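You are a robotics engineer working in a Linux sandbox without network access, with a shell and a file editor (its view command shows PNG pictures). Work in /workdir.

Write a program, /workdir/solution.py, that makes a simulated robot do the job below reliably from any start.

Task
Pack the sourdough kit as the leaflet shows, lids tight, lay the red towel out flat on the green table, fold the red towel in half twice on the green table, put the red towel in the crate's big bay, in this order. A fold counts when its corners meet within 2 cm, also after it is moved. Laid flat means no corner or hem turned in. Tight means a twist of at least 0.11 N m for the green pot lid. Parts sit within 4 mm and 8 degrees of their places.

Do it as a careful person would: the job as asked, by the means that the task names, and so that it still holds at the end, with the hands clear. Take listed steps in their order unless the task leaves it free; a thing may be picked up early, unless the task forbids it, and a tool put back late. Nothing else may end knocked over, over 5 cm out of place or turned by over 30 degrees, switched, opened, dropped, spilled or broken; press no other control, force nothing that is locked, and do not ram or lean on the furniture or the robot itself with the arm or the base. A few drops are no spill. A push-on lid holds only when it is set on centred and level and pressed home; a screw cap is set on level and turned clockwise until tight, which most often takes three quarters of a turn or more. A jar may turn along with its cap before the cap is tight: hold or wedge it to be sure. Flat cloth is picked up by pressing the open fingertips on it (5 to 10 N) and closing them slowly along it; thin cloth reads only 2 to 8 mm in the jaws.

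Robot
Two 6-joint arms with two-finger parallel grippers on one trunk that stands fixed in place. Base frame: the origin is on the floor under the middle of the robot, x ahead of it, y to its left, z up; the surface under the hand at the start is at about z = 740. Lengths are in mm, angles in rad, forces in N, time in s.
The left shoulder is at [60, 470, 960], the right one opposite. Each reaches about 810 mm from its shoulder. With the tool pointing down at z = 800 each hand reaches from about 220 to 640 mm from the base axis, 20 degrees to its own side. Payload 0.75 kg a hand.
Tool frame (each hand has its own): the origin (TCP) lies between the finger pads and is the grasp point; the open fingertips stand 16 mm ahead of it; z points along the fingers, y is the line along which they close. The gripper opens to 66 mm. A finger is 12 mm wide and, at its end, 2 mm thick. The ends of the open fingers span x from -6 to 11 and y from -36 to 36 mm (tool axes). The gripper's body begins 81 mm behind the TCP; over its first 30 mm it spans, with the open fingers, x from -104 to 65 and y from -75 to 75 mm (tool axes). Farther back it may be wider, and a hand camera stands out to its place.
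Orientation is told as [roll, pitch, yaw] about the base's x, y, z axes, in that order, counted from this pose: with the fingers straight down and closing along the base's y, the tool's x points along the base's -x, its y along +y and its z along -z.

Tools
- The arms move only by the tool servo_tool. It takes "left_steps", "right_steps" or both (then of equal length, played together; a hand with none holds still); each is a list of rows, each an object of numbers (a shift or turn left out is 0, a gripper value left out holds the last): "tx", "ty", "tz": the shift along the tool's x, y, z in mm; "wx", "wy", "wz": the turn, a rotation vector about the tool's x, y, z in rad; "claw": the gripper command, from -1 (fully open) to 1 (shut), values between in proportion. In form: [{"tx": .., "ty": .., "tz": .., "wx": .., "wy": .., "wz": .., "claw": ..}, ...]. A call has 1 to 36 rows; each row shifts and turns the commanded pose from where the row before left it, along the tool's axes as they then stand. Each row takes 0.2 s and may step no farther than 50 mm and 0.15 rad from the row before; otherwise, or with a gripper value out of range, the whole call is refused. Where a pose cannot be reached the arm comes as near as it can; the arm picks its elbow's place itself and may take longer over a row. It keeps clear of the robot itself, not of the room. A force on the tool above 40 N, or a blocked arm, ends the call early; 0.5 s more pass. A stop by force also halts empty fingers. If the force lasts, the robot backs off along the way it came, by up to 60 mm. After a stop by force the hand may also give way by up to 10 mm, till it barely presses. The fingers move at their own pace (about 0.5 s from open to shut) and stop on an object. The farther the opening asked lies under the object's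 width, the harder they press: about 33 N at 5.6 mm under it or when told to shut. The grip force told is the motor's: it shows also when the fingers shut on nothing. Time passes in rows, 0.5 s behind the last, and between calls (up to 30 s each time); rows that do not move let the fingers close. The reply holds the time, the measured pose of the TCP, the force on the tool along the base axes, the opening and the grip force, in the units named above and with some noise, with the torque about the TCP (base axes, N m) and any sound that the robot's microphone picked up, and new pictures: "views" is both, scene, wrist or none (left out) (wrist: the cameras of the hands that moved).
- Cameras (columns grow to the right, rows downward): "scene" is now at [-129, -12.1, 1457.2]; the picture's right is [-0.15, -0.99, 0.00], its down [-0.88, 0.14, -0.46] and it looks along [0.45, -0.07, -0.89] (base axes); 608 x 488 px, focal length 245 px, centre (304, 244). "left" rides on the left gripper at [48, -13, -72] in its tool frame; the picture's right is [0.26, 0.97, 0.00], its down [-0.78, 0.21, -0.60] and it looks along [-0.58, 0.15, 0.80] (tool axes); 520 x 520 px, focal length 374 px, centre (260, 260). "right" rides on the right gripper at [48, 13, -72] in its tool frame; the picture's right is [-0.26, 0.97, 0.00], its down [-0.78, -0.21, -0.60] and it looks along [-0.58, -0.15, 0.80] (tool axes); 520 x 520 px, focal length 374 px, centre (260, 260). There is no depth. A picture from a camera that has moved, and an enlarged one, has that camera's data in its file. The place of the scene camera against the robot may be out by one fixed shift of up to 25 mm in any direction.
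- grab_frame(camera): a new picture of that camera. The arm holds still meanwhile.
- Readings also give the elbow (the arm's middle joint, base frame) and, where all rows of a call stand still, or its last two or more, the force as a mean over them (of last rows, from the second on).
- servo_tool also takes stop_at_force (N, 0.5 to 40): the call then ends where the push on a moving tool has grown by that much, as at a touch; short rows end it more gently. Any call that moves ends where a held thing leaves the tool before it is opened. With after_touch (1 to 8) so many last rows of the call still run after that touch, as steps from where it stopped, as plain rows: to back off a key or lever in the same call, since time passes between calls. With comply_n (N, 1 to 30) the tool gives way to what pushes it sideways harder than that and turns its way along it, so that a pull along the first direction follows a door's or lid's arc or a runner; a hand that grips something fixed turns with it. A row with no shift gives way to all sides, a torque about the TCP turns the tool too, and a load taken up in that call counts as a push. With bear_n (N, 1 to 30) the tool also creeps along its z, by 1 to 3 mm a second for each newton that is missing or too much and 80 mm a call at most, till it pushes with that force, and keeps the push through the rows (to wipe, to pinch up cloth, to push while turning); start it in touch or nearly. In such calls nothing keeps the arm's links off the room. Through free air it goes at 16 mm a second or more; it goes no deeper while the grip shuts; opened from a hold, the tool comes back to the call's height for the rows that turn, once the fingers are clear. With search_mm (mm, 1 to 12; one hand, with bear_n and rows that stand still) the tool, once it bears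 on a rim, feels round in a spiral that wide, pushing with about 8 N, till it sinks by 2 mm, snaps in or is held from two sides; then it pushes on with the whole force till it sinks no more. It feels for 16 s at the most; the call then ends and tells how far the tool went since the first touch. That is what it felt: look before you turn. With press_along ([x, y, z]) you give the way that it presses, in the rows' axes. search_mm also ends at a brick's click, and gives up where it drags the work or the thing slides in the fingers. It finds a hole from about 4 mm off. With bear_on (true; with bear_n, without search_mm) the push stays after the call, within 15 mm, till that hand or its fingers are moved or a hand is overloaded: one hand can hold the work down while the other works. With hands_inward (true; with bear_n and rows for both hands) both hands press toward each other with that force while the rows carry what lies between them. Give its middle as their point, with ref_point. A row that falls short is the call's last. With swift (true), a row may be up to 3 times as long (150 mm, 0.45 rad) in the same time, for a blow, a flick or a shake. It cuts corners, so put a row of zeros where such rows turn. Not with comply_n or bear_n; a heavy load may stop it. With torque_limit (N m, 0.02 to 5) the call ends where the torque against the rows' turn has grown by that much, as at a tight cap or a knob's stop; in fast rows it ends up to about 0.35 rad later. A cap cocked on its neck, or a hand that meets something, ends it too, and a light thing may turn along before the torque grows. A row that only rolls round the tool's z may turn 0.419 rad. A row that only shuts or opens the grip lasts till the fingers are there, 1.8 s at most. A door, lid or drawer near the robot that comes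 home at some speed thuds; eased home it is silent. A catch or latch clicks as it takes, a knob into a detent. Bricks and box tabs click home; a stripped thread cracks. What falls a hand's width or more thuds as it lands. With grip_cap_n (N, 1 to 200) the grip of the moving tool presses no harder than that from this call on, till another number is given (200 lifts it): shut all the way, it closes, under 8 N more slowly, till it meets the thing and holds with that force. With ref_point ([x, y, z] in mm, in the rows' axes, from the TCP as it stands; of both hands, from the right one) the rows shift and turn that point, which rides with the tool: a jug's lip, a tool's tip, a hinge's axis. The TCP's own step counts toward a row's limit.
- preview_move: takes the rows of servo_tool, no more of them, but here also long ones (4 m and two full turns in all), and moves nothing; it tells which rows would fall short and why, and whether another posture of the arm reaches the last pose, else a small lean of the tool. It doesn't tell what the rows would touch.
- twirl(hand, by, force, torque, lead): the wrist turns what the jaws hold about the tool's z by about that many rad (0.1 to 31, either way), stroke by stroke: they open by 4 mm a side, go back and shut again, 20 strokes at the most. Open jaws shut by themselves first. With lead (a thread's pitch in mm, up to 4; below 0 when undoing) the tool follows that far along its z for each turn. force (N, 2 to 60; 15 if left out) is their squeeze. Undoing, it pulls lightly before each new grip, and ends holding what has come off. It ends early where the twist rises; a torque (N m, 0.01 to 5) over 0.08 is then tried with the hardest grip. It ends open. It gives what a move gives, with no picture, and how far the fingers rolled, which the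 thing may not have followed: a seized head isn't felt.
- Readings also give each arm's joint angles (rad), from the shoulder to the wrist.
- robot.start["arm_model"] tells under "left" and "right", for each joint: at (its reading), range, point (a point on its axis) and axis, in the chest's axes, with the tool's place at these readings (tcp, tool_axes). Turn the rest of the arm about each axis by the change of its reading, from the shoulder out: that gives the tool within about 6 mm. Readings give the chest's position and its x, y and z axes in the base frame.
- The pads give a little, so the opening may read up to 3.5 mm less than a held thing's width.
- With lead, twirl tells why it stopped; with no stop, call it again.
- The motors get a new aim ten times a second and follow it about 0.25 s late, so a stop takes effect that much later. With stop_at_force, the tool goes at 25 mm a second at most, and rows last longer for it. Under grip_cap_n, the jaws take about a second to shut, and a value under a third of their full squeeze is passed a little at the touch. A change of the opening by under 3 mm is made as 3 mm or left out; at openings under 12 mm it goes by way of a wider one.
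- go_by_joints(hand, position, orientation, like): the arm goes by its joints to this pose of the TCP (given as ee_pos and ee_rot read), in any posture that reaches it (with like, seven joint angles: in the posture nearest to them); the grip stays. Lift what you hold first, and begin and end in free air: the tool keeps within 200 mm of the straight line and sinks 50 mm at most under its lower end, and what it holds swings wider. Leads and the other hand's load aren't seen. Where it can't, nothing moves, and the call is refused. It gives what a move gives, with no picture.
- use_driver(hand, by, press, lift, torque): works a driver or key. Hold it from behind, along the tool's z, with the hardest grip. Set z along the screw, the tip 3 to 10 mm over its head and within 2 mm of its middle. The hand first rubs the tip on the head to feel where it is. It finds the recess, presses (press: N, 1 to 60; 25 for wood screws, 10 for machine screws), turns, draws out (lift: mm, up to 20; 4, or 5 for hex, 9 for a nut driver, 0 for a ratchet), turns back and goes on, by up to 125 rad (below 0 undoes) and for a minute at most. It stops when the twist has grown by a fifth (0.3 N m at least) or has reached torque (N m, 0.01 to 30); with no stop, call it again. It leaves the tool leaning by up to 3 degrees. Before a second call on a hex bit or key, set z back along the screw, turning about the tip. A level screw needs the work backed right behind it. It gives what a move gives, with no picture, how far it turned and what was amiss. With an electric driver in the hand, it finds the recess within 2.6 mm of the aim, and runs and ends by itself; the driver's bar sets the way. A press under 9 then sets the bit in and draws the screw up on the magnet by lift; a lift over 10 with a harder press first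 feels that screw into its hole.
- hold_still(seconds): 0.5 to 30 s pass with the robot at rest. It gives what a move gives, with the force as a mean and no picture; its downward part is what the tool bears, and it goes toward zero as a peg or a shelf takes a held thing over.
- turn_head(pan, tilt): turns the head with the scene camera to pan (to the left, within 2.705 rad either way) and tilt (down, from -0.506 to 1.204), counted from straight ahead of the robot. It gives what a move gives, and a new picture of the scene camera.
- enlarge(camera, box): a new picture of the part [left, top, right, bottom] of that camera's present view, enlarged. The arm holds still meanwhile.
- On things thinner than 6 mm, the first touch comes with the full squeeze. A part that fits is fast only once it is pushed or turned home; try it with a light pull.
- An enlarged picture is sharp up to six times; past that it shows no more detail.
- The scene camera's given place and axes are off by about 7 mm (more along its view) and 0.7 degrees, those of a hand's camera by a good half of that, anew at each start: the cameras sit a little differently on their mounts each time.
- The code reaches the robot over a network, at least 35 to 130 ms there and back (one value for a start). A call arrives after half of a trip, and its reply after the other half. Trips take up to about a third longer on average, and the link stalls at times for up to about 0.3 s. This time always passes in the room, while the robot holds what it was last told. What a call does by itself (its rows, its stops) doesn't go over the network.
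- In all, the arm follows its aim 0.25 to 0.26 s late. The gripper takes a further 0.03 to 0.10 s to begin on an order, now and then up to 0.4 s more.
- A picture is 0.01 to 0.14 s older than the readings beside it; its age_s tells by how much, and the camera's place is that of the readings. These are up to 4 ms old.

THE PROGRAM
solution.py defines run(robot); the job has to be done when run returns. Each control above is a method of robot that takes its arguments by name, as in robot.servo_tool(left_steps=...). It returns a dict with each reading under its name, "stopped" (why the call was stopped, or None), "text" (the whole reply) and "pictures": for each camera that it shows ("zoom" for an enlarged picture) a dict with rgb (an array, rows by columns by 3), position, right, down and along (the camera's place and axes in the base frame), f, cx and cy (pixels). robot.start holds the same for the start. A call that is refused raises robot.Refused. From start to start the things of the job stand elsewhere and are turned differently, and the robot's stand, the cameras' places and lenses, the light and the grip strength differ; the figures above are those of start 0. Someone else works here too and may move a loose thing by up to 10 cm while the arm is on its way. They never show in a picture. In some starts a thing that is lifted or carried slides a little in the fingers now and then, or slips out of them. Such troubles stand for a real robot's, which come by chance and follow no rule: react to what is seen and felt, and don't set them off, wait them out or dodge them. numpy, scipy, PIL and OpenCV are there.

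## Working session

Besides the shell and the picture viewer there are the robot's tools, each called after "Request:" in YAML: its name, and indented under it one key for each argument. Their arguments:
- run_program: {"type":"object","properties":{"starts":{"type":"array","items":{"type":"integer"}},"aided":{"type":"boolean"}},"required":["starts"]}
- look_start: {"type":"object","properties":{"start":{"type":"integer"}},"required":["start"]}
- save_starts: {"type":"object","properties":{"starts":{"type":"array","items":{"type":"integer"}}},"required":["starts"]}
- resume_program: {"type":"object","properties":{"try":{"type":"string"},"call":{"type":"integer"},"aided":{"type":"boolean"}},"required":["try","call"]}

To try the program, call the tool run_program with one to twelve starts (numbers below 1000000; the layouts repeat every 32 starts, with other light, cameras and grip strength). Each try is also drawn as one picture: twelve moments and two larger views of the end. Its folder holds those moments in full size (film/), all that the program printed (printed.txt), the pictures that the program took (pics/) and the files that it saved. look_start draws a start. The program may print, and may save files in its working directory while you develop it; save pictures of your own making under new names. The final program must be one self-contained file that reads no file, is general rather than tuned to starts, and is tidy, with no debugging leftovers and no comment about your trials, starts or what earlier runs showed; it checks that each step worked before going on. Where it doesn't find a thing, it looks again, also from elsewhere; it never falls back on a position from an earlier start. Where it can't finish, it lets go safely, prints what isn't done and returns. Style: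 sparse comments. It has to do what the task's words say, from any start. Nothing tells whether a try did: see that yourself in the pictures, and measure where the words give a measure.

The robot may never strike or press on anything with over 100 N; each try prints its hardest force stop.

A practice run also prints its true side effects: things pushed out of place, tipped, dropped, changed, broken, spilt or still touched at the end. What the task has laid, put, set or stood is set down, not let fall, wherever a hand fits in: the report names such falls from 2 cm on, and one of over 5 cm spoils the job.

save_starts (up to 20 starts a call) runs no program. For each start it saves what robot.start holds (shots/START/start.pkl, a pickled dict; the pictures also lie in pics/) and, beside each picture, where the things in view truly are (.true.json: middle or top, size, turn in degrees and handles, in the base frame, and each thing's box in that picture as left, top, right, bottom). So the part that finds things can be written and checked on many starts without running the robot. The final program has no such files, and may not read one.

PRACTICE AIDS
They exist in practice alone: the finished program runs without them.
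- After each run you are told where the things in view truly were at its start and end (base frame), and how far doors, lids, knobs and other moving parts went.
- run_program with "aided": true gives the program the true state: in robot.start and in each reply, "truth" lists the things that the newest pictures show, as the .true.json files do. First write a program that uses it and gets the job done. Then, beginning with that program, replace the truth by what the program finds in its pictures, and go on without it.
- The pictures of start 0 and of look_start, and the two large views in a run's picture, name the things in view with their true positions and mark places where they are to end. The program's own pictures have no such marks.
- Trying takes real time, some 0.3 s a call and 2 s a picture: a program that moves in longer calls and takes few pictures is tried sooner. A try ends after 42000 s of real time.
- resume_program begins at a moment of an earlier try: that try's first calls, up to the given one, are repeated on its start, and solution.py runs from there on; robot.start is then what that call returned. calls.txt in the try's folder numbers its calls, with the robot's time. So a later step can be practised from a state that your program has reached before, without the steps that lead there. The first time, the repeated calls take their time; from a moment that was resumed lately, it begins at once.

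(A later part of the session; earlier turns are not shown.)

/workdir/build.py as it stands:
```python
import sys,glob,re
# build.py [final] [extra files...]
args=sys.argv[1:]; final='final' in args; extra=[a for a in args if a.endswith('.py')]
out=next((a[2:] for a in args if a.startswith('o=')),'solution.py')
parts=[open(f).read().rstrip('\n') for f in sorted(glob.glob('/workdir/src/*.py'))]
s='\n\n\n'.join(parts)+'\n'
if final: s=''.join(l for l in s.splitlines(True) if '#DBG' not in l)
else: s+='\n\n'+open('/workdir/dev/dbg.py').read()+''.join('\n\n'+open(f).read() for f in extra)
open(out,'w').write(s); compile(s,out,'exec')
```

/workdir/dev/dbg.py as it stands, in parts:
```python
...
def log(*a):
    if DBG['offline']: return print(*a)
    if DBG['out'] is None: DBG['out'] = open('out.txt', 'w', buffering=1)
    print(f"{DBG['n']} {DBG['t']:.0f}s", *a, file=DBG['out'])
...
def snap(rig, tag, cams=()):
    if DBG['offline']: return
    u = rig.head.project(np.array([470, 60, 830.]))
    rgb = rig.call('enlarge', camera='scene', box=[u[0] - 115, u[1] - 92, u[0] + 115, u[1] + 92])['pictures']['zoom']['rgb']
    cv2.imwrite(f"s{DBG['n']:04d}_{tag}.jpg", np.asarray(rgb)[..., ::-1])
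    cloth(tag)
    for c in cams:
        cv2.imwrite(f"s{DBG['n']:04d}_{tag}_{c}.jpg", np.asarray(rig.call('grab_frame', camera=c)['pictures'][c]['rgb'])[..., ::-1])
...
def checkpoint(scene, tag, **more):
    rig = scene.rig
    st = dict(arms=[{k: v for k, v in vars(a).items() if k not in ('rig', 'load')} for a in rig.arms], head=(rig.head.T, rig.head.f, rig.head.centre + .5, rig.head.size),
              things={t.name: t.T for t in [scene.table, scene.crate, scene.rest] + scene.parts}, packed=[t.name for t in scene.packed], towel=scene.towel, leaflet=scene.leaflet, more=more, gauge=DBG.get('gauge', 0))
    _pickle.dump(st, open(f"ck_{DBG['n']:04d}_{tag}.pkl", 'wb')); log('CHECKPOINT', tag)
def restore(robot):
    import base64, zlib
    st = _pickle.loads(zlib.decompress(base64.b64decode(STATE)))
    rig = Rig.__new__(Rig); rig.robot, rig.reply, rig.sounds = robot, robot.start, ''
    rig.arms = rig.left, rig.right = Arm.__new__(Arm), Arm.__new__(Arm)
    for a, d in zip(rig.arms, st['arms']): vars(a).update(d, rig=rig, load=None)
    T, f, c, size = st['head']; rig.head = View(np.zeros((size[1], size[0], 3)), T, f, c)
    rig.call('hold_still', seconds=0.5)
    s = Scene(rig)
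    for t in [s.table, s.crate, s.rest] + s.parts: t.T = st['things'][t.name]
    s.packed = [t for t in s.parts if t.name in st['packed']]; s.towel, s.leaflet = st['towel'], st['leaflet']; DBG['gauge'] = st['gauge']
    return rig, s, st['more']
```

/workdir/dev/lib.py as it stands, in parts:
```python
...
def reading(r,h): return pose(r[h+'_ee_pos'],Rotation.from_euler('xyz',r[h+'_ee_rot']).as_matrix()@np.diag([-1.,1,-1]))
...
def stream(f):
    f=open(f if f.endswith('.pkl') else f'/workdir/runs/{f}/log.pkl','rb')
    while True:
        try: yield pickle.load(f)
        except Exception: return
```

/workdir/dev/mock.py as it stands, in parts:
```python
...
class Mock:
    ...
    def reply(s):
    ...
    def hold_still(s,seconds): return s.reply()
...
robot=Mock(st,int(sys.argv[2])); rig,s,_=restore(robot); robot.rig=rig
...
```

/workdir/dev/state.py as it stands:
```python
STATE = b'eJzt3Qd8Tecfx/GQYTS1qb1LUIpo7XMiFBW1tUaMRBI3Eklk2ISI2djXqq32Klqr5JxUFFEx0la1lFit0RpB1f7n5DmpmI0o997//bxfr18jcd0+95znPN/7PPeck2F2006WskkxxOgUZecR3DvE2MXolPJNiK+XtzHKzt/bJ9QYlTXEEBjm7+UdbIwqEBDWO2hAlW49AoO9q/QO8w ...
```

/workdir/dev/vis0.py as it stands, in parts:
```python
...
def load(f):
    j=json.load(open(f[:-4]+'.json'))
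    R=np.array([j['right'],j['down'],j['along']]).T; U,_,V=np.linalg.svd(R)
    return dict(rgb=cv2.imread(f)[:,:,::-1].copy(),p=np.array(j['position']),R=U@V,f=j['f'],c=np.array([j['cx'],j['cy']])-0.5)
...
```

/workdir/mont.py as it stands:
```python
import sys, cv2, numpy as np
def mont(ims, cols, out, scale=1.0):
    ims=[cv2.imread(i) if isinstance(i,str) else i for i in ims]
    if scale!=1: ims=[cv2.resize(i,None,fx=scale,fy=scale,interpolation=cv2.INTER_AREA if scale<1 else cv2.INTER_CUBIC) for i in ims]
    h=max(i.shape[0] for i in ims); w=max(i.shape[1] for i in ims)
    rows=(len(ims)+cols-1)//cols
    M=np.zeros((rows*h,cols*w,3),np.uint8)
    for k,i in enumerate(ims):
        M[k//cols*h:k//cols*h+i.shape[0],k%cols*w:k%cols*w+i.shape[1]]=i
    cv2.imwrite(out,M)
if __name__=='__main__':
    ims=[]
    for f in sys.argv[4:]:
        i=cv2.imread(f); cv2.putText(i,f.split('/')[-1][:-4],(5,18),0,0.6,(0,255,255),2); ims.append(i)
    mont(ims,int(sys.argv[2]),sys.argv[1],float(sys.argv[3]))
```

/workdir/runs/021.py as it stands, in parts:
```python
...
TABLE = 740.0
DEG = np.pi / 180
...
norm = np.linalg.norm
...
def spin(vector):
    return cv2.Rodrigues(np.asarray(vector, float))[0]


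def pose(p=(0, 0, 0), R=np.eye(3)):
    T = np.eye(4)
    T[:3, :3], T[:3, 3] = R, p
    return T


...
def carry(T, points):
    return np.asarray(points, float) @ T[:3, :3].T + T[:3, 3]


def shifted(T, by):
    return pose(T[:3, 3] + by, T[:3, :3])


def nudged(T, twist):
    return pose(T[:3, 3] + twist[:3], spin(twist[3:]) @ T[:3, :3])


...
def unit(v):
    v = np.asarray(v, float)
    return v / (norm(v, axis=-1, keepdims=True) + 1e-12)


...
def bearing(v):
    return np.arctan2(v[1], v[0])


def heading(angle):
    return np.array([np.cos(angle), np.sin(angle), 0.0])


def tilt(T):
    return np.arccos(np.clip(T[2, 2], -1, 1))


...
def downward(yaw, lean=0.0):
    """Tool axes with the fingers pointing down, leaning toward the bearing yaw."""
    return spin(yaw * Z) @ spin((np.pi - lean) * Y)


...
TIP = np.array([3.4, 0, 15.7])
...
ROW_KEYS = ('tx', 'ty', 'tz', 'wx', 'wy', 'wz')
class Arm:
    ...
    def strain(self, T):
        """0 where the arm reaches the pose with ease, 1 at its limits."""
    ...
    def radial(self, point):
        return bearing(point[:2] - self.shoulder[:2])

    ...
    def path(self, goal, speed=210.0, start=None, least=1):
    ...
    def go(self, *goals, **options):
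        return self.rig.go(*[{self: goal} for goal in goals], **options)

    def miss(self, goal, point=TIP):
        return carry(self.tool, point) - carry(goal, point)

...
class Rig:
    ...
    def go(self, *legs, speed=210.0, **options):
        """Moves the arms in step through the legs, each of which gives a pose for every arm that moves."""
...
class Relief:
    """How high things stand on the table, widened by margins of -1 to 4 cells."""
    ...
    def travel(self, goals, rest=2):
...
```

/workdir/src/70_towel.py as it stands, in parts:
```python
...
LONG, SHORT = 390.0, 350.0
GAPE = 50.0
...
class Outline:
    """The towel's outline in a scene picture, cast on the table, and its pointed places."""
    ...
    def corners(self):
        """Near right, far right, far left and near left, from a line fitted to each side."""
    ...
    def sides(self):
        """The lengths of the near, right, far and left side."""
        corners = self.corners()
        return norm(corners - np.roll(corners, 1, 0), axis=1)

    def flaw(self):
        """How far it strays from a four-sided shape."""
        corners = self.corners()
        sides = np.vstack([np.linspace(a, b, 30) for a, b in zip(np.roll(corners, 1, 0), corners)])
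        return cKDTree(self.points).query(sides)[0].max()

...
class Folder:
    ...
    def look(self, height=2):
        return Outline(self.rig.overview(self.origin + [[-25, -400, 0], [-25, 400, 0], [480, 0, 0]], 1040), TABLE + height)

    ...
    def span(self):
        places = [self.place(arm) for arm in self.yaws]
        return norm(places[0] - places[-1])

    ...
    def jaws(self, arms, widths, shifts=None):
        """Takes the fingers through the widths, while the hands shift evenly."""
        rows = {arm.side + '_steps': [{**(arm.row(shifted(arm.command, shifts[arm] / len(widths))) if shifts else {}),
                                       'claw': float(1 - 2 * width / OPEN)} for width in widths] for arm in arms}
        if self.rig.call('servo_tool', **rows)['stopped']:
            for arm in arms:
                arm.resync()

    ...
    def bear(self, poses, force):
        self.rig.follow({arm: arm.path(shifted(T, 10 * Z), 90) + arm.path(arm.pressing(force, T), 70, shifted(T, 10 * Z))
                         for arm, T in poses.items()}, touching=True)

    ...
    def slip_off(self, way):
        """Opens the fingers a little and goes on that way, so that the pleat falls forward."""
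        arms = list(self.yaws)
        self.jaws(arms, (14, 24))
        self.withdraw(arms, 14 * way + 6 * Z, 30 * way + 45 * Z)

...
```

View /workdir/v/a.png

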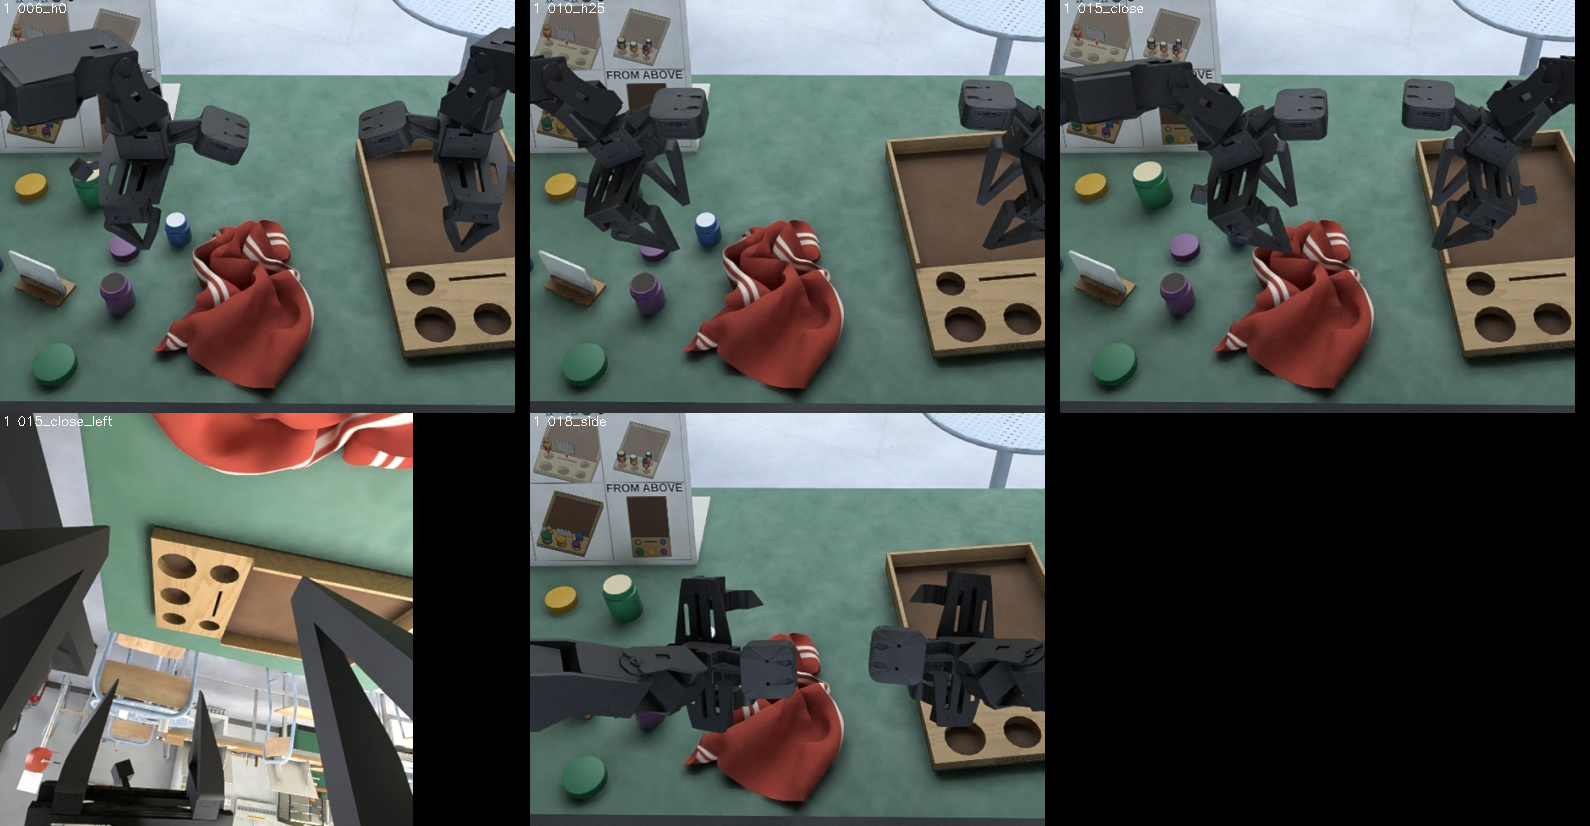

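```bash
cd /workdir && cp src/70_towel.py dev/70_towel_021.py && cat dev/lib.py && grep -n "" runs/021_start1/calls.txt | sed -n '160,165p' | cut -c1-150 && cat > ck.py <<'E'
# ck.py rundir:call ... : states after those calls of the tries' own logs, keyed by the robot's time
import sys,zlib,base64
exec(open('/workdir/dev/lib.py').read())
S={}
for arg in sys.argv[1:]:
    d,n=arg.split(':'); n=int(n)
    f=max(f for f in glob.glob(f'runs/{d}/ck_*.pkl') if int(os.path.basename(f)[3:7])<=n); n0=int(os.path.basename(f)[3:7])
    st=pickle.load(open(f,'rb')); L=list(stream(d))
    for name,k,r,_ in L[n0:n]:
        for a in st['arms']:
            rows=k.get(a['side']+'_steps',[])
            for row in rows: a['command']=a['command']@nudged(pose(),np.array([row.get(x,0) for x in ROW_KEYS],float))
            if rows and ('bear_n' in k or r['stopped']): a['command']=reading(r,a['side']); a['bias']=np.zeros(6)
    t=[r['time_s'] for _,_,r,_ in L[:n] if 'time_s' in r][-1]; st['more']['name']=arg; S[t]=st; print(arg,t)
open('/workdir/dev/state.py','w').write('STATE = %r\n'%base64.b64encode(zlib.compress(pickle.dumps(S))))
E
python3 - <<'E'
s=open('/workdir/dev/dbg.py').read()
s=s.replace("    st = _pickle.loads(zlib.decompress(base64.b64decode(STATE)))\n","    S = _pickle.loads(zlib.decompress(base64.b64decode(STATE)))\n    robot.start = dict(robot.hold_still(seconds=0.5)); st = S[min(S, key=lambda t: abs(t + 0.7 - robot.start['time_s']))]\n")
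s=s.replace("robot.start = dict(robot.hold_still(seconds=0.5)); st = S[min(S, key=lambda t: abs(t + 0.7 - robot.start['time_s']))]","now = robot.hold_still(seconds=0.5)['time_s']; st = S[min(S, key=lambda t: abs(t + 0.7 - now))]; log('RESUME', st['more']['name'], now)")
open('/workdir/dev/dbg.py','w').write(s)
E
python3 ck.py 021_start1:162 021_start3:174 021_start5:291 021_start10:172
cat > dev/x8.py <<'E'
def reach2(arm, point, R):
    options = []
    for lean in range(0, 70, 2):
        L = spin(lean * DEG * np.cross(heading(arm.radial(point)), Z)) @ R
        T = pose(point - L @ TIP, L)
        options.append((arm.strain(T), T))
        if options[-1][0] < 0.6: break
    return min(options, key=first)[1]
class F2(Folder):
    def state(self):
        l, r = (carry(a.tool, TIP) for a in self.rig.arms)
        return np.r_[(l + r) / 2 - TABLE * Z, bearing(l - r) - np.pi / 2, norm(l - r), self.leans]
    def poses(self, b):
        return {a: reach2(a, b[:3] + TABLE * Z + a.sign * b[4] / 2 * heading(b[3] + np.pi / 2), downward(b[3] - a.sign * np.pi / 2, lean * DEG)) for a, lean in zip(self.rig.arms, b[5:])}
    def sweep(self, *bars, speed=140, rest=0):
        last, legs = self.state(), []
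        for b in bars:
            b = np.r_[b, self.width, self.goal_leans]
            n = int(max((norm(b[:3] - last[:3]) + abs(b[3] - last[3]) * b[4] / 2) / (0.2 * speed), abs(b[3] - last[3]) / 0.09)) + 1
            legs += [self.poses(x) for x in np.linspace(last, b, n + 1)[1:]]; last = b
        self.leans = self.goal_leans
        ok = self.rig.go(*legs, speed=240, rest=rest, touching=True)
        log('  swept', ok, [(arm.side, arm.miss(T), arm.width, int(180 - tilt(T) / DEG), self.rig.reply[arm.side + '_ft_force']) for arm, T in legs[-1].items()])
    def taut(self, b):
        self.width += 6
        while True:
            self.sweep(b)
            if self.span() < self.width - 7 or self.width > 420: break
            self.width += 8
        log('span', self.width, self.span()); self.width = self.span() + 2
    def grab(self, points, leans, way=None, gape=GAPE):
        l, r = points; self.leans = self.goal_leans = leans; self.width = norm(l - r)
        b = np.r_[(l + r)[:2] / 2, 2, bearing(l - r) - np.pi / 2, self.width, leans]
        poses = self.poses(b); shift = 0 * Z if way is None else gape / 2 * way
        self.jaws(poses, [gape])
        Relief(self.scene, 'towel').travel(self.poses(b + [0, 0, 70, 0, 70 * (self.width < 200), 0, 0]), 0)
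        self.rig.go(self.poses(b + [0, 0, 35, 0, 0, 0, 0]), speed=120)
        self.bear(poses, 9)
        for arm, T in poses.items(): log('bear', arm.side, arm.miss(T), 'strain %.2f' % arm.strain(T), 'side tilt %.1f' % (T[2, 1] / DEG))
        if self.width < 200: snap(self.rig, 'bear', ['left', 'right'])
        self.jaws(poses, np.linspace(gape, 0, 7)[1:], {arm: shift for arm in poses})
        self.rig.go({arm: shifted(T, shift + 12 * Z) for arm, T in poses.items()}, speed=50)
        if any(arm.width > 4 for arm in poses): self.jaws(poses, [0])
        for arm, T in poses.items(): log('pinch', arm.side, carry(T, TIP), 'yaw 0 lean 0', arm.miss(T), arm.width, gape)
        self.yaws = dict.fromkeys(poses, 0)
    def drape(self, end, angle, length, leans):
        """Lifts, turns and lays down toward the robot."""
        b = self.state()
        self.sweep(np.r_[b[:2], length + 45, b[3]])
        self.goal_leans = leans
        at = lambda back, z: np.r_[np.add(end, back * heading(angle)[:2]), z, angle]
        self.taut(at(length * 0.7, length + 45))
        self.sweep(at(length + 22, length + 25), rest=4)
        snap(self.rig, 'hung')
        self.sweep(at(length + 18, length + 3), at(length - 50, length - 45), at(18, 26), at(0, 12), speed=110)
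        snap(self.rig, 'laid')
    def fold1(self):
        c = self.look().corners()
        self.grab([end + 18 * unit(c.mean(0) - end) for end in (c[2:].mean(0), c[:2].mean(0))], (0, 0))
        self.drape((365, 82), 25 * DEG, (SHORT - GAPE) / 2, (0, 0))
        self.slip_off(-heading(25 * DEG))
    def fold2(self):
        c = self.look(5).corners()
        self.grab([end + 14 * unit(c.mean(0) - end) for end in (c[1:3].mean(0), c[[0, 3]].mean(0))], (15, 31))
        self.drape((335, 130), 0, (LONG - GAPE) / 2, (20, 27))
        self.slip_off(-X)
    def again(self, depth):
        c = self.look(8).corners(); u = unit(c[3] + c[2] - c[0] - c[1]); way = np.cross(u, Z)
        self.grab([c[3] - 14 * u + (depth - GAPE / 2) * way, c[0] + 14 * u + (depth - GAPE / 2) * way], (20, 27), way)
        self.drape((335, 60), 0, LONG / 2 - depth, (20, 27))
        self.slip_off(-X)
def run(robot):
    rig, s, more = restore(robot); f = F2(rig, s)
    try:
        f.fold1(); checkpoint(s, 'fold1')
        f.fold2(); checkpoint(s, 'fold2')
        f.again(36); f.look(8)
    except Trouble as e: log('TROUBLE', e)
E
cat dev/mock.py; python3 build.py dev/state.py dev/x8.py
```

```text
import os,sys,glob,json,pickle,time
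sys.path.insert(0,'/workdir')
from mont import mont
for f in sorted(glob.glob('/workdir/src/*.py'))+['/workdir/dev/dbg.py']: exec(compile(open(f).read(),f,'exec'))
np.set_printoptions(precision=2,suppress=True,linewidth=200)
def pic(f):
    j=json.load(open(f[:-4]+'.json')); j['rgb']=cv2.imread(f)[:,:,::-1].copy(); return j
def vw(f):
    j=pic(f); return View(j['rgb'],camera_pose(j),j['f'],(j['cx'],j['cy']))
def tw(g): return g*[1,1,1,1/DEG,1/DEG,1/DEG]
def reading(r,h): return pose(r[h+'_ee_pos'],Rotation.from_euler('xyz',r[h+'_ee_rot']).as_matrix()@np.diag([-1.,1,-1]))
def truthT(t):
    if 'top' in t: return standing(t['top'])
    return standing(t['centre'],t['yaw']*DEG,t['foot_top_z'][0])
DBG['offline']=True
def stream(f):
    f=open(f if f.endswith('.pkl') else f'/workdir/runs/{f}/log.pkl','rb')
    while True:
        try: yield pickle.load(f)
        except Exception: return
160:160 303.6 s servo_tool
161:161 303.7 s enlarge
162:162 303.8 s enlarge
163:163 303.9 s enlarge
164:164 303.9 s enlarge
165:165 308.2 s servo_tool
021_start1:162 303.6
021_start3:174 348.4
021_start5:291 564.0
021_start10:172 311.5
# crude towel mock: catches Python errors and reach problems.  usage: mock.py ckfile [seed]
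exec(open('/workdir/dev/lib.py').read())
import base64,zlib
class Mock:
    class Refused(Exception): pass
    def __init__(s,st,seed):
        s.cmd={a['side']:a['command'].copy() for a in st['arms']}; s.w={'left':66.,'right':66.}; s.pin={}; s.t=0; s.rig=None
        n,m=13,15; s.U=np.stack(np.meshgrid(np.linspace(0,SHORT,n),np.linspace(0,LONG,m),indexing='ij'),-1).reshape(-1,2); I=np.arange(n*m).reshape(n,m)
        s.Q=np.stack([I[:-1,:-1],I[1:,:-1],I[1:,1:],I[:-1,1:]],-1).reshape(-1,4); s.E=[]
        for p in (0,1): s.E+=[(I[p:-1:2].ravel(),I[p+1::2].ravel(),1),(I[:,p:-1:2].ravel(),I[:,p+1::2].ravel(),1),(I[p:-1:2,:-1].ravel(),I[p+1::2,1:].ravel(),.5),(I[p:-1:2,1:].ravel(),I[p+1::2,:-1].ravel(),.5)]
        r=np.random.default_rng(seed); P=s.U-s.U.mean(0)
        for k in range(3*(seed>0)):
            h=heading(r.uniform(0,7))[:2]; d=(P-P.mean(0))@h-r.uniform(10,50); P=P-2*np.maximum(d,0)[:,None]*h
        s.P=np.c_[P-P.mean(0)+(450,40),np.full(len(P),741.)]; s.start=s.reply()
    def tip(s,h):
        a=getattr(s.rig,h); return carry(a.true(backward(a.shoulder,s.read[h]),a.errors),TIP)
    def reply(s):
        s.read={}
        for h,T in s.cmd.items():
            sh=np.array([60,470 if h=='left' else -470,960.]); q=backward(sh,T); s.read[h]=forward(sh,q+2.9*weight_moments(q)/1000)[0]
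            if norm(wrist(T)-sh)>612: print('  OUT OF REACH',h,T[:3,3],norm(wrist(T)-sh))
            if s.rig: s.read[h]=shifted(s.read[h],max(742-s.tip(h)[2],0)*Z)
        if len(s.pin)==2:
            d=s.tip('left')-s.tip('right'); e=max(norm(d)-norm(s.U[s.pin['left']]-s.U[s.pin['right']]),0)/2*unit(d)
            s.read={'left':shifted(s.read['left'],-e),'right':shifted(s.read['right'],e)}
        r={'stopped':None,'time_s':s.t,'pictures':{}}
        for h,T in s.read.items(): r.update({h+'_ee_pos':T[:3,3],h+'_ee_rot':Rotation.from_matrix(T[:3,:3]@downward(0).T).as_euler('xyz'),h+'_grip_width':s.w[h],h+'_ft_force':[0,0,0],h+'_ft_torque':[0,0,0]})
        return r
    def hold_still(s,seconds): return s.reply()
    def servo_tool(s,left_steps=(),right_steps=(),**k):
        assert 0<max(len(left_steps),len(right_steps))<=36 and (not left_steps or not right_steps or len(left_steps)==len(right_steps))
        for rows in itertools.zip_longest(left_steps,right_steps,fillvalue={}):
            old={h:s.tip(h) for h in s.cmd}; s.t+=.2
            for h,row in zip(('left','right'),rows):
                s.cmd[h]=s.cmd[h]@nudged(pose(),np.array([row.get(x,0) for x in ROW_KEYS],float))
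                if 'claw' in row:
                    assert abs(row['claw'])<=1; s.w[h]=(1-row['claw'])*33
                    if s.w[h]>8: s.pin.pop(h,None)
                    elif s.w[h]<1:
                        d=norm(s.P-old[h],axis=1)
                        if d.min()<24: s.pin[h]=d.argmin(); s.w[h]=2.5
            s.reply(); new={h:s.tip(h) for h in s.cmd}
            for f in np.linspace(0,1,13)[1:] if s.pin else ():
                P0=s.P.copy(); s.P[:,2]-=4
                for _ in range(4):
                    for a,b,k in s.E:
                        d=s.P[b]-s.P[a]; l=norm(d,axis=1)[:,None]+1e-6; c=d*(1-norm(s.U[b]-s.U[a],axis=1)[:,None]/l)*k/2; s.P[a]+=c; s.P[b]-=c
                    low=s.P[:,2]<741.5; s.P[low]+=.3*(P0[low]-s.P[low])*(1,1,0)
                    for h,i in s.pin.items():
                        p=old[h]+f*(new[h]-old[h]); d=s.P-p; s.P=p+d*np.minimum(norm(s.U-s.U[i],axis=1)/(norm(d,axis=1)+1e-6),1)[:,None]
                    s.P[:,2]=np.maximum(s.P[:,2],741)
        s.t+=.6
        return s.reply()
    def enlarge(s,camera,box):
        H=s.rig.head; k=H.size[0]/(box[2]-box[0]); c=(H.centre+.5-box[:2])*k; I=np.zeros((488,608,3),np.uint8); I[:]=80,105,89
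        d=(s.P-H.eye)@H.T[:3,:3]; u=d[:,:2]/d[:,2:]*H.f*k+c-.5
        for q in s.Q: cv2.fillConvexPoly(I,cv2.convexHull(np.int32(u[q]*8)),(150,55,45),8,3)
        return {'pictures':{'zoom':{'rgb':I,'f':H.f*k,'cx':c[0],'cy':c[1]}}}
st=pickle.load(open(sys.argv[1],'rb')); STATE=base64.b64encode(zlib.compress(pickle.dumps(st)))
exec(open('/workdir/dev/x3.py').read()); snap=checkpoint=lambda *a,**k:None
def show_outline(v,o): print("  look %.2f %.0f"%(o.area,o.flaw()),o.sides(),[(np.int32(t.point[:2]).tolist(),int(t.angle/DEG)) for t in o.tips])
if len(sys.argv)>3: Outline.is_flat=lambda s:True
robot=Mock(st,int(sys.argv[2])); rig,s,_=restore(robot); robot.rig=rig
towel(rig,s); print('time',robot.t)
```

```bash
cd /workdir && python3 - <<'E'
s=open('dev/mock.py').read()
i=s.index("st=pickle.load")
s=s[:i]+'''st=pickle.load(open(sys.argv[1],'rb')); st['more']['name']='mock'; STATE=base64.b64encode(zlib.compress(pickle.dumps({0:st})))
exec(open(sys.argv[3]).read()); snap=checkpoint=lambda *a,**k:None
def show_outline(v,o): print("  look %.2f %.0f"%(o.area,o.flaw()),o.sides(),np.int32(o.corners()[:,:2]).tolist())
if len(sys.argv)>4: Outline.is_flat=lambda s:True
robot=Mock(st,int(sys.argv[2])); _restore=restore
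def restore(robot):
    r=_restore(robot); robot.rig=r[0]; return r
run(robot); print('time',robot.t)
'''
open('dev/mock.py','w').write(s)
E
time python3 dev/mock.py runs/021_start1/ck_0162_flat.pkl 0 dev/x8.py | cut -c1-200
```

```text
RESUME mock 0
  look 1.00 2 [389.47 349.28 389.52 349.9 ] [[274, -154], [623, -154], [624, 234], [274, 234]]
bear left [-5.39  2.63  0.02] strain 0.00 side tilt 0.0
bear right [-11.05  -4.7   -0.01] strain 0.00 side tilt 0.0
pinch left [449.5  216.73 742.  ] yaw 0 lean 0 [ 7.54 -5.29 25.9 ] 2.5 50.0
pinch right [ 449.12 -136.76  742.  ] yaw 0 lean 0 [ 3.57  2.77 24.33] 2.5 50.0
  swept True [('left', array([-0.7 ,  3.84,  0.27]), 2.5, 0, [0, 0, 0]), ('right', array([-2.75, -2.12,  0.2 ]), 2.5, 0, [0, 0, 0])]
  swept True [('left', array([-3.39,  4.62, -5.7 ]), 2.5, 0, [0, 0, 0]), ('right', array([-7.34, -0.1 , -2.1 ]), 2.5, 21, [0, 0, 0])]
  swept True [('left', array([ 1.7 , -1.45, -2.05]), 2.5, 0, [0, 0, 0]), ('right', array([ -5.12,   1.41, -13.87]), 2.5, 19, [0, 0, 0])]
  swept True [('left', array([ 0.22, -4.34, -5.7 ]), 2.5, 0, [0, 0, 0]), ('right', array([-8.15,  6.3 , -1.01]), 2.5, 19, [0, 0, 0])]
span 375.4928550545759 362.356656024386
  swept True [('left', array([ 0.92, -0.22, -9.48]), 2.5, 0, [0, 0, 0]), ('right', array([ -6.41,  -1.01, -20.34]), 2.5, 36, [0, 0, 0])]
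  swept True [('left', array([-5.81,  2.3 , -9.92]), 2.5, 0, [0, 0, 0]), ('right', array([-8.05,  3.72, -3.09]), 2.5, 0, [0, 0, 0])]
  look 0.30 4 [361.15 115.69 360.03 115.06] [[431, -79], [536, -30], [385, 296], [281, 248]]
bear left [-7.94  6.69  0.04] strain 0.00 side tilt 0.0
bear right [-8.75 -9.   -0.13] strain 0.00 side tilt 0.0
pinch left [448.27 127.48 742.  ] yaw 0 lean 0 [ 3.64 -2.77 15.09] 2.5 50.0
pinch right [369.22  90.27 742.  ] yaw 0 lean 0 [ 0.89  0.78 15.44] 2.5 50.0
  swept True [('left', array([-2.89,  2.61, -7.16]), 2.5, 15, [0, 0, 0]), ('right', array([-3.74,  1.84, 13.45]), 2.5, 31, [0, 0, 0])]
  swept True [('left', array([-2.43,  6.77, -5.07]), 2.5, 20, [0, 0, 0]), ('right', array([-1.3 , -1.64,  9.24]), 2.5, 37, [0, 0, 0])]
  swept True [('left', array([ 0.26,  4.5 , -0.5 ]), 2.5, 20, [0, 0, 0]), ('right', array([ 0.17, -0.86, -3.67]), 2.5, 35, [0, 0, 0])]
  swept True [('left', array([ 0.11,  4.55, -0.7 ]), 2.5, 20, [0, 0, 0]), ('right', array([-1.26, -1.69,  9.13]), 2.5, 35, [0, 0, 0])]
  swept True [('left', array([ 0.03,  4.62, -0.5 ]), 2.5, 20, [0, 0, 0]), ('right', array([ 0.15, -0.88, -3.61]), 2.5, 33, [0, 0, 0])]
  swept True [('left', array([-0.01,  4.67, -0.9 ]), 2.5, 20, [0, 0, 0]), ('right', array([-1.26, -1.7 ,  9.06]), 2.5, 33, [0, 0, 0])]
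  swept True [('left', array([-0.04,  4.71, -0.62]), 2.5, 20, [0, 0, 0]), ('right', array([-1.42, -1.62,  4.81]), 2.5, 33, [0, 0, 0])]
  swept True [('left', array([-0.07,  4.75, -0.85]), 2.5, 20, [0, 0, 0]), ('right', array([ 0.13, -0.88, -3.46]), 2.5, 31, [0, 0, 0])]
  swept True [('left', array([-0.12,  0.98, -0.52]), 2.5, 20, [0, 0, 0]), ('right', array([-1.26,  2.05,  8.62]), 2.5, 31, [0, 0, 0])]
  swept True [('left', array([-2.8 , -1.45, -5.02]), 2.5, 20, [0, 0, 0]), ('right', array([-0.03,  7.22, -3.57]), 2.5, 30, [0, 0, 0])]
span 157.37325953410556 148.73166462553922
  swept True [('left', array([ -0.17,   1.45, -11.93]), 2.5, 20, [0, 0, 0]), ('right', array([ 0.04,  3.83, -3.71]), 2.5, 42, [0, 0, 0])]
  swept True [('left', array([-6.82,  2.46, -9.61]), 2.5, 20, [0, 0, 0]), ('right', array([-5.07,  5.32,  5.34]), 2.5, 27, [0, 0, 0])]
  look 0.22 27 [173.97 119.59 211.46 155.53] [[380, 20], [499, 19], [462, 227], [313, 181]]
bear left [-8.54  8.96 -0.01] strain 1.04 side tilt 4.4
bear right [-7.25 -9.38  0.01] strain 0.00 side tilt 0.0
pinch left [328.34 171.02 742.  ] yaw 0 lean 0 [26.69  4.68 19.56] 2.5 50.0
pinch right [386.89  37.07 742.  ] yaw 0 lean 0 [24.11  6.94 13.28] 2.5 50.0
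  swept True [('left', array([-1.77,  2.63,  0.68]), 2.5, 20, [0, 0, 0]), ('right', array([ 2.32, -0.78, 14.72]), 2.5, 28, [0, 0, 0])]
  swept True [('left', array([-0.43,  4.71, -8.58]), 2.5, 20, [0, 0, 0]), ('right', array([ 3.37, -4.34,  8.94]), 2.5, 27, [0, 0, 0])]
  swept True [('left', array([-0.56,  4.33,  2.39]), 2.5, 20, [0, 0, 0]), ('right', array([ 1.43, -2.87,  0.07]), 2.5, 27, [0, 0, 0])]
  swept True [('left', array([-0.18,  4.12, -5.16]), 2.5, 20, [0, 0, 0]), ('right', array([ 1.51, -2.63,  9.1 ]), 2.5, 27, [0, 0, 0])]
  swept True [('left', array([-0.22,  4.18,  2.44]), 2.5, 20, [0, 0, 0]), ('right', array([ 1.29, -2.8 , -0.59]), 2.5, 27, [0, 0, 0])]
  swept True [('left', array([-0.03,  4.09, -4.94]), 2.5, 20, [0, 0, 0]), ('right', array([ 1.51, -2.67,  8.96]), 2.5, 27, [0, 0, 0])]
  swept True [('left', array([-0.11,  4.16,  2.38]), 2.5, 20, [0, 0, 0]), ('right', array([ 1.27, -2.84, -1.14]), 2.5, 27, [0, 0, 0])]
  swept True [('left', array([ 0.02,  3.42, -4.71]), 2.5, 20, [0, 0, 0]), ('right', array([ 1.5 , -2.02,  8.78]), 2.5, 27, [0, 0, 0])]
  swept True [('left', array([-0.57, -0.15,  1.09]), 2.5, 20, [0, 0, 0]), ('right', array([1.74, 1.84, 1.4 ]), 2.5, 27, [0, 0, 0])]
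  swept True [('left', array([-2.48, -3.83, -1.61]), 2.5, 20, [0, 0, 0]), ('right', array([2.47, 6.26, 8.12]), 2.5, 27, [0, 0, 0])]
span 216.19285805027383 206.38521886260602
  swept True [('left', array([-0.63, -0.07, -9.32]), 2.5, 20, [0, 0, 0]), ('right', array([ 4.  ,  2.28, -1.59]), 2.5, 27, [0, 0, 0])]
  swept True [('left', array([-7.19, -0.12, -9.84]), 2.5, 20, [0, 0, 0]), ('right', array([-2.81,  2.01, -3.37]), 2.5, 27, [0, 0, 0])]
  look 0.26 24 [301.4  176.89 170.42 145.72] [[333, -86], [493, -11], [463, 156], [330, 214]]
time 112.0000000000006
real	0m5.235s
user	0m5.349s
sys	0m0.092s
```

```bash
cd /workdir && python3 - <<'E'
s=open('dev/x8.py').read()
s=s.replace("last, legs = self.state(), []","last, legs = self.bar, []").replace("        self.leans = self.goal_leans\n        ok","        self.bar = last\n        ok")
s=s.replace("        self.yaws = dict.fromkeys(poses, 0)\n","        self.yaws = dict.fromkeys(poses, 0); self.bar = b; b[:3] += shift + 12 * Z\n").replace("b = self.state()\n","b = self.bar\n")
open('dev/x8.py','w').write(s)
E
python3 dev/mock.py runs/021_start1/ck_0162_flat.pkl 0 dev/x8.py | tail -1; python3 build.py dev/state.py dev/x8.py
```

```text
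time 129.80000000000075
```

Request:
resume_program:
  try: "021_start1"
  call: 162
  aided: true

```text
start 1: the program ran to its end; ended at 473 s after 92 calls; force stops 0; side effects: sk starter is still touched; sk starter lid is still touched; sk seed is still touched; sk seed lid is still touched; sk salt is still touched; sk rest is still touched; picture: runs/023_start1/film.png
truly, at the start (base frame, mm): sourdough kit crate middle [490.0, -236.0, 758.0], turned -83.0 degrees; starter pot middle [565.0, 334.0, 771.0], turned 120.0 degrees; flour pot middle [285.0, 454.0, 768.0], turned 164.0 degrees; seed pot middle [365.0, 254.0, 765.0], turned -178.0 degrees; salt pot middle [483.0, 188.0, 762.0], turned 87.0 degrees; round flour brush middle [568.0, 572.0, 768.0], turned -79.0 degrees; small bowl scraper middle [391.0, 368.0, 776.0], turned -114.0 degrees; green pot lid middle [267.0, 318.0, 747.0], turned -103.0 degrees; yellow pot lid middle [583.0, 444.0, 747.0], turned 42.0 degrees; purple pot lid middle [459.0, 266.0, 747.0], turned 72.0 degrees; blue pot lid middle [424.0, 461.0, 747.0], turned -175.0 degrees; red towel middle [380.0, 82.0, 759.0], its own corners [[431.0, 131.0, 741.0], [500.0, 34.0, 741.0], [301.0, 73.0, 741.0], [285.0, 195.0, 751.0]], 27% lying open; green table top [550.0, 80.0, 740.0], turned -90.0 degrees; crate's big bay top [551.0, -229.0, 745.0], turned -83.0 degrees; scraper rest middle [391.0, 368.0, 749.0], turned -114.0 degrees; sourdough kit leaflet middle [765.0, 449.0, 873.0], turned -89.0 degrees
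truly, at the end (base frame, mm): sourdough kit crate middle [513.0, -316.0, 758.0], turned -87.0 degrees; starter pot middle [-55.0, 157.0, 864.0], turned 29.0 degrees; flour pot middle [285.0, 454.0, 768.0], turned 164.0 degrees; seed pot middle [-43.0, 215.0, 858.0], turned 100.0 degrees; salt pot middle [20.0, 86.0, 855.0], turned -8.0 degrees; round flour brush middle [568.0, 572.0, 768.0], turned -79.0 degrees; small bowl scraper middle [-44.0, 85.0, 863.0], turned 75.0 degrees; green pot lid middle [23.0, 148.0, 840.0], turned 161.0 degrees; yellow pot lid middle [583.0, 444.0, 747.0], turned 42.0 degrees; purple pot lid middle [21.0, 216.0, 840.0], turned 5.0 degrees; blue pot lid middle [424.0, 461.0, 747.0], turned -175.0 degrees; red towel middle [406.0, -156.0, 765.0], its own corners [[433.0, -62.0, 741.0], [460.0, -280.0, 763.0], [437.0, -294.0, 774.0], [377.0, -109.0, 741.0]], 20% lying open; green table top [550.0, 80.0, 740.0], turned -90.0 degrees; crate's big bay top [575.0, -313.0, 745.0], turned -87.0 degrees
```

Request:
resume_program:
  try: "021_start10"
  call: 172
  aided: true

```text
start 10: the program ran to its end; ended at 438 s after 87 calls; force stops 0; side effects: sk flour lid is still touched; sk seed lid is still touched; sk salt is still touched; sk salt lid is still touched; sk brush is still touched; sk rest is still touched; picture: runs/024_start10/film.png
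truly, at the start (base frame, mm): sourdough kit crate middle [568.0, -272.0, 758.0], turned 57.0 degrees; starter pot middle [577.0, 436.0, 771.0], turned -83.0 degrees; flour pot middle [328.0, 559.0, 768.0], turned 99.0 degrees; seed pot middle [663.0, 446.0, 765.0], turned -128.0 degrees; salt pot middle [674.0, 184.0, 762.0], turned -143.0 degrees; round flour brush middle [582.0, 232.0, 768.0], turned -7.0 degrees; small bowl scraper middle [305.0, 435.0, 776.0], turned -86.0 degrees; green pot lid middle [409.0, 451.0, 747.0], turned -75.0 degrees; yellow pot lid middle [494.0, 332.0, 747.0], turned 78.0 degrees; purple pot lid middle [353.0, 287.0, 747.0], turned -14.0 degrees; blue pot lid middle [599.0, 100.0, 747.0], turned 80.0 degrees; red towel middle [406.0, 58.0, 758.0], its own corners [[461.0, 75.0, 741.0], [524.0, 0.0, 759.0], [342.0, 39.0, 741.0], [322.0, 189.0, 741.0]], 29% lying open; green table top [600.0, 80.0, 740.0], turned -90.0 degrees; crate's big bay top [516.0, -238.0, 745.0], turned 57.0 degrees; scraper rest middle [305.0, 435.0, 749.0], turned -86.0 degrees
truly, at the end (base frame, mm): sourdough kit crate middle [531.0, -369.0, 758.0], turned 65.0 degrees; starter pot middle [583.0, 504.0, 771.0], turned -83.0 degrees; flour pot middle [328.0, 559.0, 768.0], turned 99.0 degrees; seed pot middle [663.0, 446.0, 765.0], turned -128.0 degrees; salt pot middle [27.0, 117.0, 855.0], turned 152.0 degrees; round flour brush middle [-39.0, 160.0, 861.0], turned -84.0 degrees; small bowl scraper middle [-41.0, 95.0, 863.0], turned -104.0 degrees; green pot lid middle [409.0, 451.0, 747.0], turned -75.0 degrees; yellow pot lid middle [25.0, 163.0, 840.0], turned -3.0 degrees; purple pot lid middle [25.0, 227.0, 840.0], turned -81.0 degrees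; blue pot lid middle [91.0, 103.0, 840.0], turned 40.0 degrees; red towel middle [399.0, 221.0, 755.0], its own corners [[334.0, 35.0, 741.0], [465.0, 277.0, 783.0], [451.0, 322.0, 743.0], [413.0, 248.0, 741.0]], 25% lying open; green table top [600.0, 80.0, 740.0], turned -90.0 degrees; crate's big bay top [475.0, -343.0, 745.0], turned 65.0 degrees
```

```bash
cd /workdir; ls -ld --time-style=full-iso runs/02[34]*; for d in runs/02[34]_*; do grep -v swept $d/out.txt | cut -c1-170; done
```

```text
drwxr-xr-x 4 agent agent 4096 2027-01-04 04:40:26.437940673 +0000 runs/023_start1
drwxr-xr-x 4 agent agent 4096 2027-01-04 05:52:01.473757185 +0000 runs/024_start10
0 0s RESUME 021_start1:162 304.8
3 306s   look area 1.013 flaw 4.9 [393.9 352.5 391.6 352. ] [[268, -127], [621, -125], [614, 265], [262, 266]] [([616, 268], 78), ([260, 266], 86), ([269, -125], 91), ([6
3 306s   CLOTH  [[616, -132, 741], [264, -133, 747], [256, 259, 741], [605, 258, 751]] 0.99 751.0 {}
7 315s bear left [-0.6  1.8  0.2] strain 0.00 side tilt 0.0
7 315s bear right [-1.  -0.7 -1.1] strain 0.00 side tilt 0.0
9 324s pinch left [438.7 248.1 742. ] yaw 0 lean 0 [ 0.4  2.5 10.5] 2.3 50.0
9 324s pinch right [ 444.7 -108.7  742. ] yaw 0 lean 0 [-0.6 -1.9  9.1] 2.3 50.0
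12 330s span 370.7705538809018 361.537241147886
14 332s   CLOTH hung [[637, -15, 766], [602, -14, 758], [432, 339, 775], [460, 330, 760]] 0.12 932.0 {}
16 335s   CLOTH laid [[591, -36, 741], [578, -21, 741], [379, 320, 741], [421, 319, 750]] 0.51 769.0 {}
19 353s CHECKPOINT fold1
21 353s   look area 0.518 flaw 13.2 [397.1 171.7 403.2 185.6] [[440, -98], [595, -25], [421, 338], [256, 253]] [([426, 329], 87), ([375, 324], 135), ([268, 256], 97), ([4
21 353s   CLOTH  [[590, -35, 741], [577, -19, 741], [378, 320, 741], [419, 320, 750]] 0.53 770.0 {}
25 365s bear left [-1.4  0.3  1.6] strain 0.08 side tilt 0.0
25 365s bear right [ 0.7 -0.7  2. ] strain 0.00 side tilt 0.0
26 365s   CLOTH bear [[590, -34, 741], [576, -19, 741], [378, 318, 741], [419, 317, 750]] 0.53 770.0 {}
30 374s pinch left [496.4 150.4 742. ] yaw 0 lean 0 [-2.3  0.2 10.8] 2.3 50.0
30 374s pinch right [361.1  84.1 742. ] yaw 0 lean 0 [ 1.3 -1.6 10.4] 2.0 50.0
33 380s span 164.62339113754288 154.51485188100634
35 382s   CLOTH hung [[547, 204, 758], [513, 29, 741], [436, -55, 741], [507, 190, 755]] 0.12 952.0 {}
37 386s   CLOTH laid [[508, 215, 741], [503, 12, 749], [437, -80, 741], [475, 196, 741]] 0.33 792.0 {}
40 394s CHECKPOINT fold2
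42 394s   look area 0.336 flaw 42.9 [227.3 182.3 303.1 212.3] [[357, 9], [515, -81], [502, 221], [290, 226]] [([505, 221], 93), ([320, 224], 85), ([329, 31], 135), ([437,
42 394s   CLOTH  [[508, 215, 741], [506, 11, 741], [438, -81, 741], [475, 196, 741]] 0.34 792.0 {}
47 411s   ! servo_tool {'left hand out of reach, approached as far as the arm can': "row 3 (row 3: the arm would meet the robot's body; short by 1.0 mm and 0.105 rad)"}
47 411s bear left [-1.7 -3.7 19.9] strain 0.86 side tilt 10.7
47 411s bear right [0.7 1.2 2.6] strain 0.00 side tilt 0.0
48 411s   CLOTH bear [[508, 215, 741], [506, 11, 741], [438, -81, 741], [475, 196, 741]] 0.34 783.0 {}
52 418s pinch left [303.5 214.1 742. ] yaw 0 lean 0 [25.7  3.4 13.3] 0.0 50.0
52 418s pinch right [366.2  24.6 742. ] yaw 0 lean 0 [18.2  3.3  4.9] 2.6 50.0
82 455s span 421.64117288187174 420.3026090937242
84 457s   CLOTH hung [[465, -69, 741], [551, -217, 757], [526, -242, 769], [408, -115, 741]] 0.14 942.0 {}
86 460s   CLOTH laid [[433, -62, 741], [463, -276, 772], [438, -292, 773], [377, -109, 741]] 0.2 814.0 {}
91 473s   look area 0.233 flaw 38.7 [230.7 105.4 169.4 210.7] [[410, -293], [498, -234], [498, -65], [290, -96]] [([504, -66], 104), ([433, -54], 138), ([322, -116], 110)
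91 473s   CLOTH  [[433, -62, 741], [460, -280, 763], [437, -294, 774], [377, -109, 741]] 0.2 808.0 {}
0 0s RESUME 021_start10:172 312.6
3 314s   look area 1.028 flaw 6.7 [396.3 358.6 392.3 353.3] [[268, -134], [626, -133], [622, 258], [268, 262]] [([619, 256], 97), ([270, 263], 85), ([265, -135], 86), ([6
3 314s   CLOTH  [[264, -130, 741], [616, -122, 746], [618, 262, 741], [266, 267, 746]] 1.0 757.0 {}
7 322s bear left [-2.2  0.9 -1. ] strain 0.00 side tilt 0.0
7 322s bear right [ 0.3 -3.9 -0.9] strain 0.00 side tilt 0.0
8 325s   ! servo_tool {'stopped': 'stopped in row 5 (left hand): the held thing left the tool; the commanded pose is now the measured one'}
10 328s pinch left [445.5 242.6 742. ] yaw 0 lean 0 [ 1.9 -1.8 18. ] 2.0 50.0
10 328s pinch right [ 447.3 -115.8  742. ] yaw 0 lean 0 [ 4.2  1.6 23.2] 0.0 50.0
19 339s span 420.30868154824265 419.9174887250715
21 341s   CLOTH hung [[273, 58, 741], [585, 109, 745], [433, 404, 755], [422, 396, 752]] 0.49 919.0 {}
23 344s   CLOTH laid [[272, 55, 741], [586, 110, 745], [359, 417, 741], [365, 374, 746]] 0.57 787.0 {}
26 353s CHECKPOINT fold1
28 353s   look area 0.571 flaw 50.7 [197.2 286.6 459.9 273.4] [[338, 15], [618, 77], [362, 459], [273, 201]] [([360, 410], 95), ([264, 281], 97), ([273, 49], 86), ([451, 
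28 353s   CLOTH  [[272, 55, 741], [586, 110, 745], [360, 418, 741], [367, 375, 746]] 0.57 787.0 {}
33 366s bear left [-2.  -0.7  0.1] strain 0.00 side tilt 0.0
33 366s bear right [-0.   0.7  0.7] strain 0.00 side tilt 0.0
35 370s pinch left [479.6 259.7 742. ] yaw 0 lean 0 [-1.9 -1.9 10.5] 2.0 50.0
35 370s pinch right [316.4 117.5 742. ] yaw 0 lean 0 [-1.5  1.9 12.2] 2.5 50.0
54 388s span 358.4407099400803 350.5963384604437
56 390s   CLOTH hung [[529, -93, 898], [529, 226, 785], [536, 343, 759], [453, 129, 741]] 0.19 956.0 {}
58 394s   CLOTH laid [[369, -95, 741], [474, 231, 767], [500, 358, 741], [449, 130, 741]] 0.44 772.0 {}
61 403s CHECKPOINT fold2
63 403s   look area 0.477 flaw 25.0 [403.8 178.5 358.1 195.1] [[300, -70], [459, 9], [510, 364], [317, 333]] [([498, 355], 89), ([326, 331], 113), ([314, -49], 123), ([36
63 403s   CLOTH  [[364, -72, 741], [477, 237, 767], [501, 365, 741], [448, 134, 741]] 0.48 768.0 {}
68 414s bear left [-0.9 -0.5  1.1] strain 0.37 side tilt 0.0
68 414s bear right [-0.4 -1.2  1.3] strain 0.52 side tilt 0.0
70 417s pinch left [327.4 318.3 742. ] yaw 0 lean 0 [24.6 -2.9 12.4] 3.0 50.0
70 417s pinch right [312.4 -57.3 742. ] yaw 0 lean 0 [22.8 -3.8 10.7] 0.0 50.0
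77 424s span 421.87602843008807 424.97000455225503
79 426s   CLOTH hung [[332, 41, 741], [519, 263, 763], [454, 344, 802], [415, 246, 741]] 0.22 940.0 {}
81 430s   CLOTH laid [[334, 35, 741], [457, 279, 789], [443, 321, 743], [413, 248, 741]] 0.24 789.0 {}
86 438s   look area 0.256 flaw 34.5 [249.4 112.2 257.5 143.6] [[324, 85], [434, 109], [506, 357], [364, 331]] [([496, 287], 119), ([456, 381], 80), ([319, 283], 108), ([2
86 438s   CLOTH  [[334, 35, 741], [465, 277, 783], [451, 322, 743], [413, 248, 741]] 0.25 785.0 {}
```

```bash
cd /workdir && cat > dev/tm.py <<'E'
exec(open('/workdir/dev/lib.py').read())
for d in sys.argv[1:]:
    L=[(n,r.get('time_s'),t) for n,k,r,t in stream(d) if 'time_s' in r]
    S=np.array([l[1] for l in L]); T=np.array([l[2] for l in L])
    marks=np.arange(S[0],S[-1],25); print(d,'sim %.0f real %.0f'%(S[-1]-S[0],T[-1]),np.int32(np.round(np.diff(np.interp(marks,S,T))/25)).tolist())
E
python3 dev/tm.py 023_start1 024_start10 021_start1 021_start10 021_start0 021_start4 021_start25 019_start1 019_start4 020_start4 018_start22 017_start22 016_start22 014_start0 022_start1; python3 - <<'E'
exec(open('/workdir/dev/lib.py').read())
L=list(stream('023_start1')); 
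for (n0,k0,r0,t0),(n,k,r,t) in list(zip(L,L[1:]))[:42]: print(n,len(k.get('left_steps',k.get('right_steps',[]))),'%.1f %.0f'%(r['time_s']-r0['time_s'],t-t0),end=' | ')
E
```

```text
023_start1 sim 167 real 3814 [9, 9, 10, 9, 13, 11]
024_start10 sim 125 real 4112 [12, 10, 14, 12]
021_start1 sim 414 real 3622 [3, 2, 3, 3, 4, 6, 6, 12, 13, 13, 10, 13, 12, 10, 15, 12]
021_start10 sim 441 real 4465 [2, 2, 2, 2, 4, 6, 8, 11, 14, 14, 13, 16, 13, 15, 14, 16, 13]
021_start0 sim 577 real 7145 [3, 2, 3, 3, 3, 5, 8, 15, 19, 18, 18, 16, 17, 16, 17, 16, 15, 15, 15, 14, 15, 15, 15]
021_start4 sim 594 real 6326 [2, 2, 2, 3, 3, 5, 6, 7, 13, 17, 16, 10, 15, 17, 14, 14, 13, 14, 15, 14, 13, 13, 14]
021_start25 sim 539 real 5216 [3, 2, 3, 3, 3, 4, 6, 7, 12, 13, 12, 13, 15, 14, 15, 13, 13, 13, 13, 13, 12]
019_start1 sim 362 real 1590 [2, 2, 2, 2, 2, 3, 7, 7, 5, 5, 6, 4, 6, 6]
019_start4 sim 462 real 2220 [2, 2, 2, 2, 2, 2, 4, 6, 6, 6, 6, 5, 6, 6, 5, 6, 8, 8]
020_start4 sim 192 real 2033 [7, 8, 7, 8, 8, 8, 9]
018_start22 sim 141 real 790 [5, 8, 4, 6, 5]
017_start22 sim 68 real 933 [6, 7]
016_start22 sim 63 real 1615 [9, 10]
014_start0 sim 859 real 1924 [2, 2, 2, 3, 2, 2, 2, 2, 2, 2, 2, 2, 2, 2, 2, 2, 2, 2, 2, 2, 2, 2, 3, 2, 2, 2, 2, 2, 2, 2, 3, 2, 2, 3]
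022_start1 sim 24 real 53 []Traceback (most recent call last):
  File "<stdin>", line 3, in <module>
KeyError: 'time_s'
```

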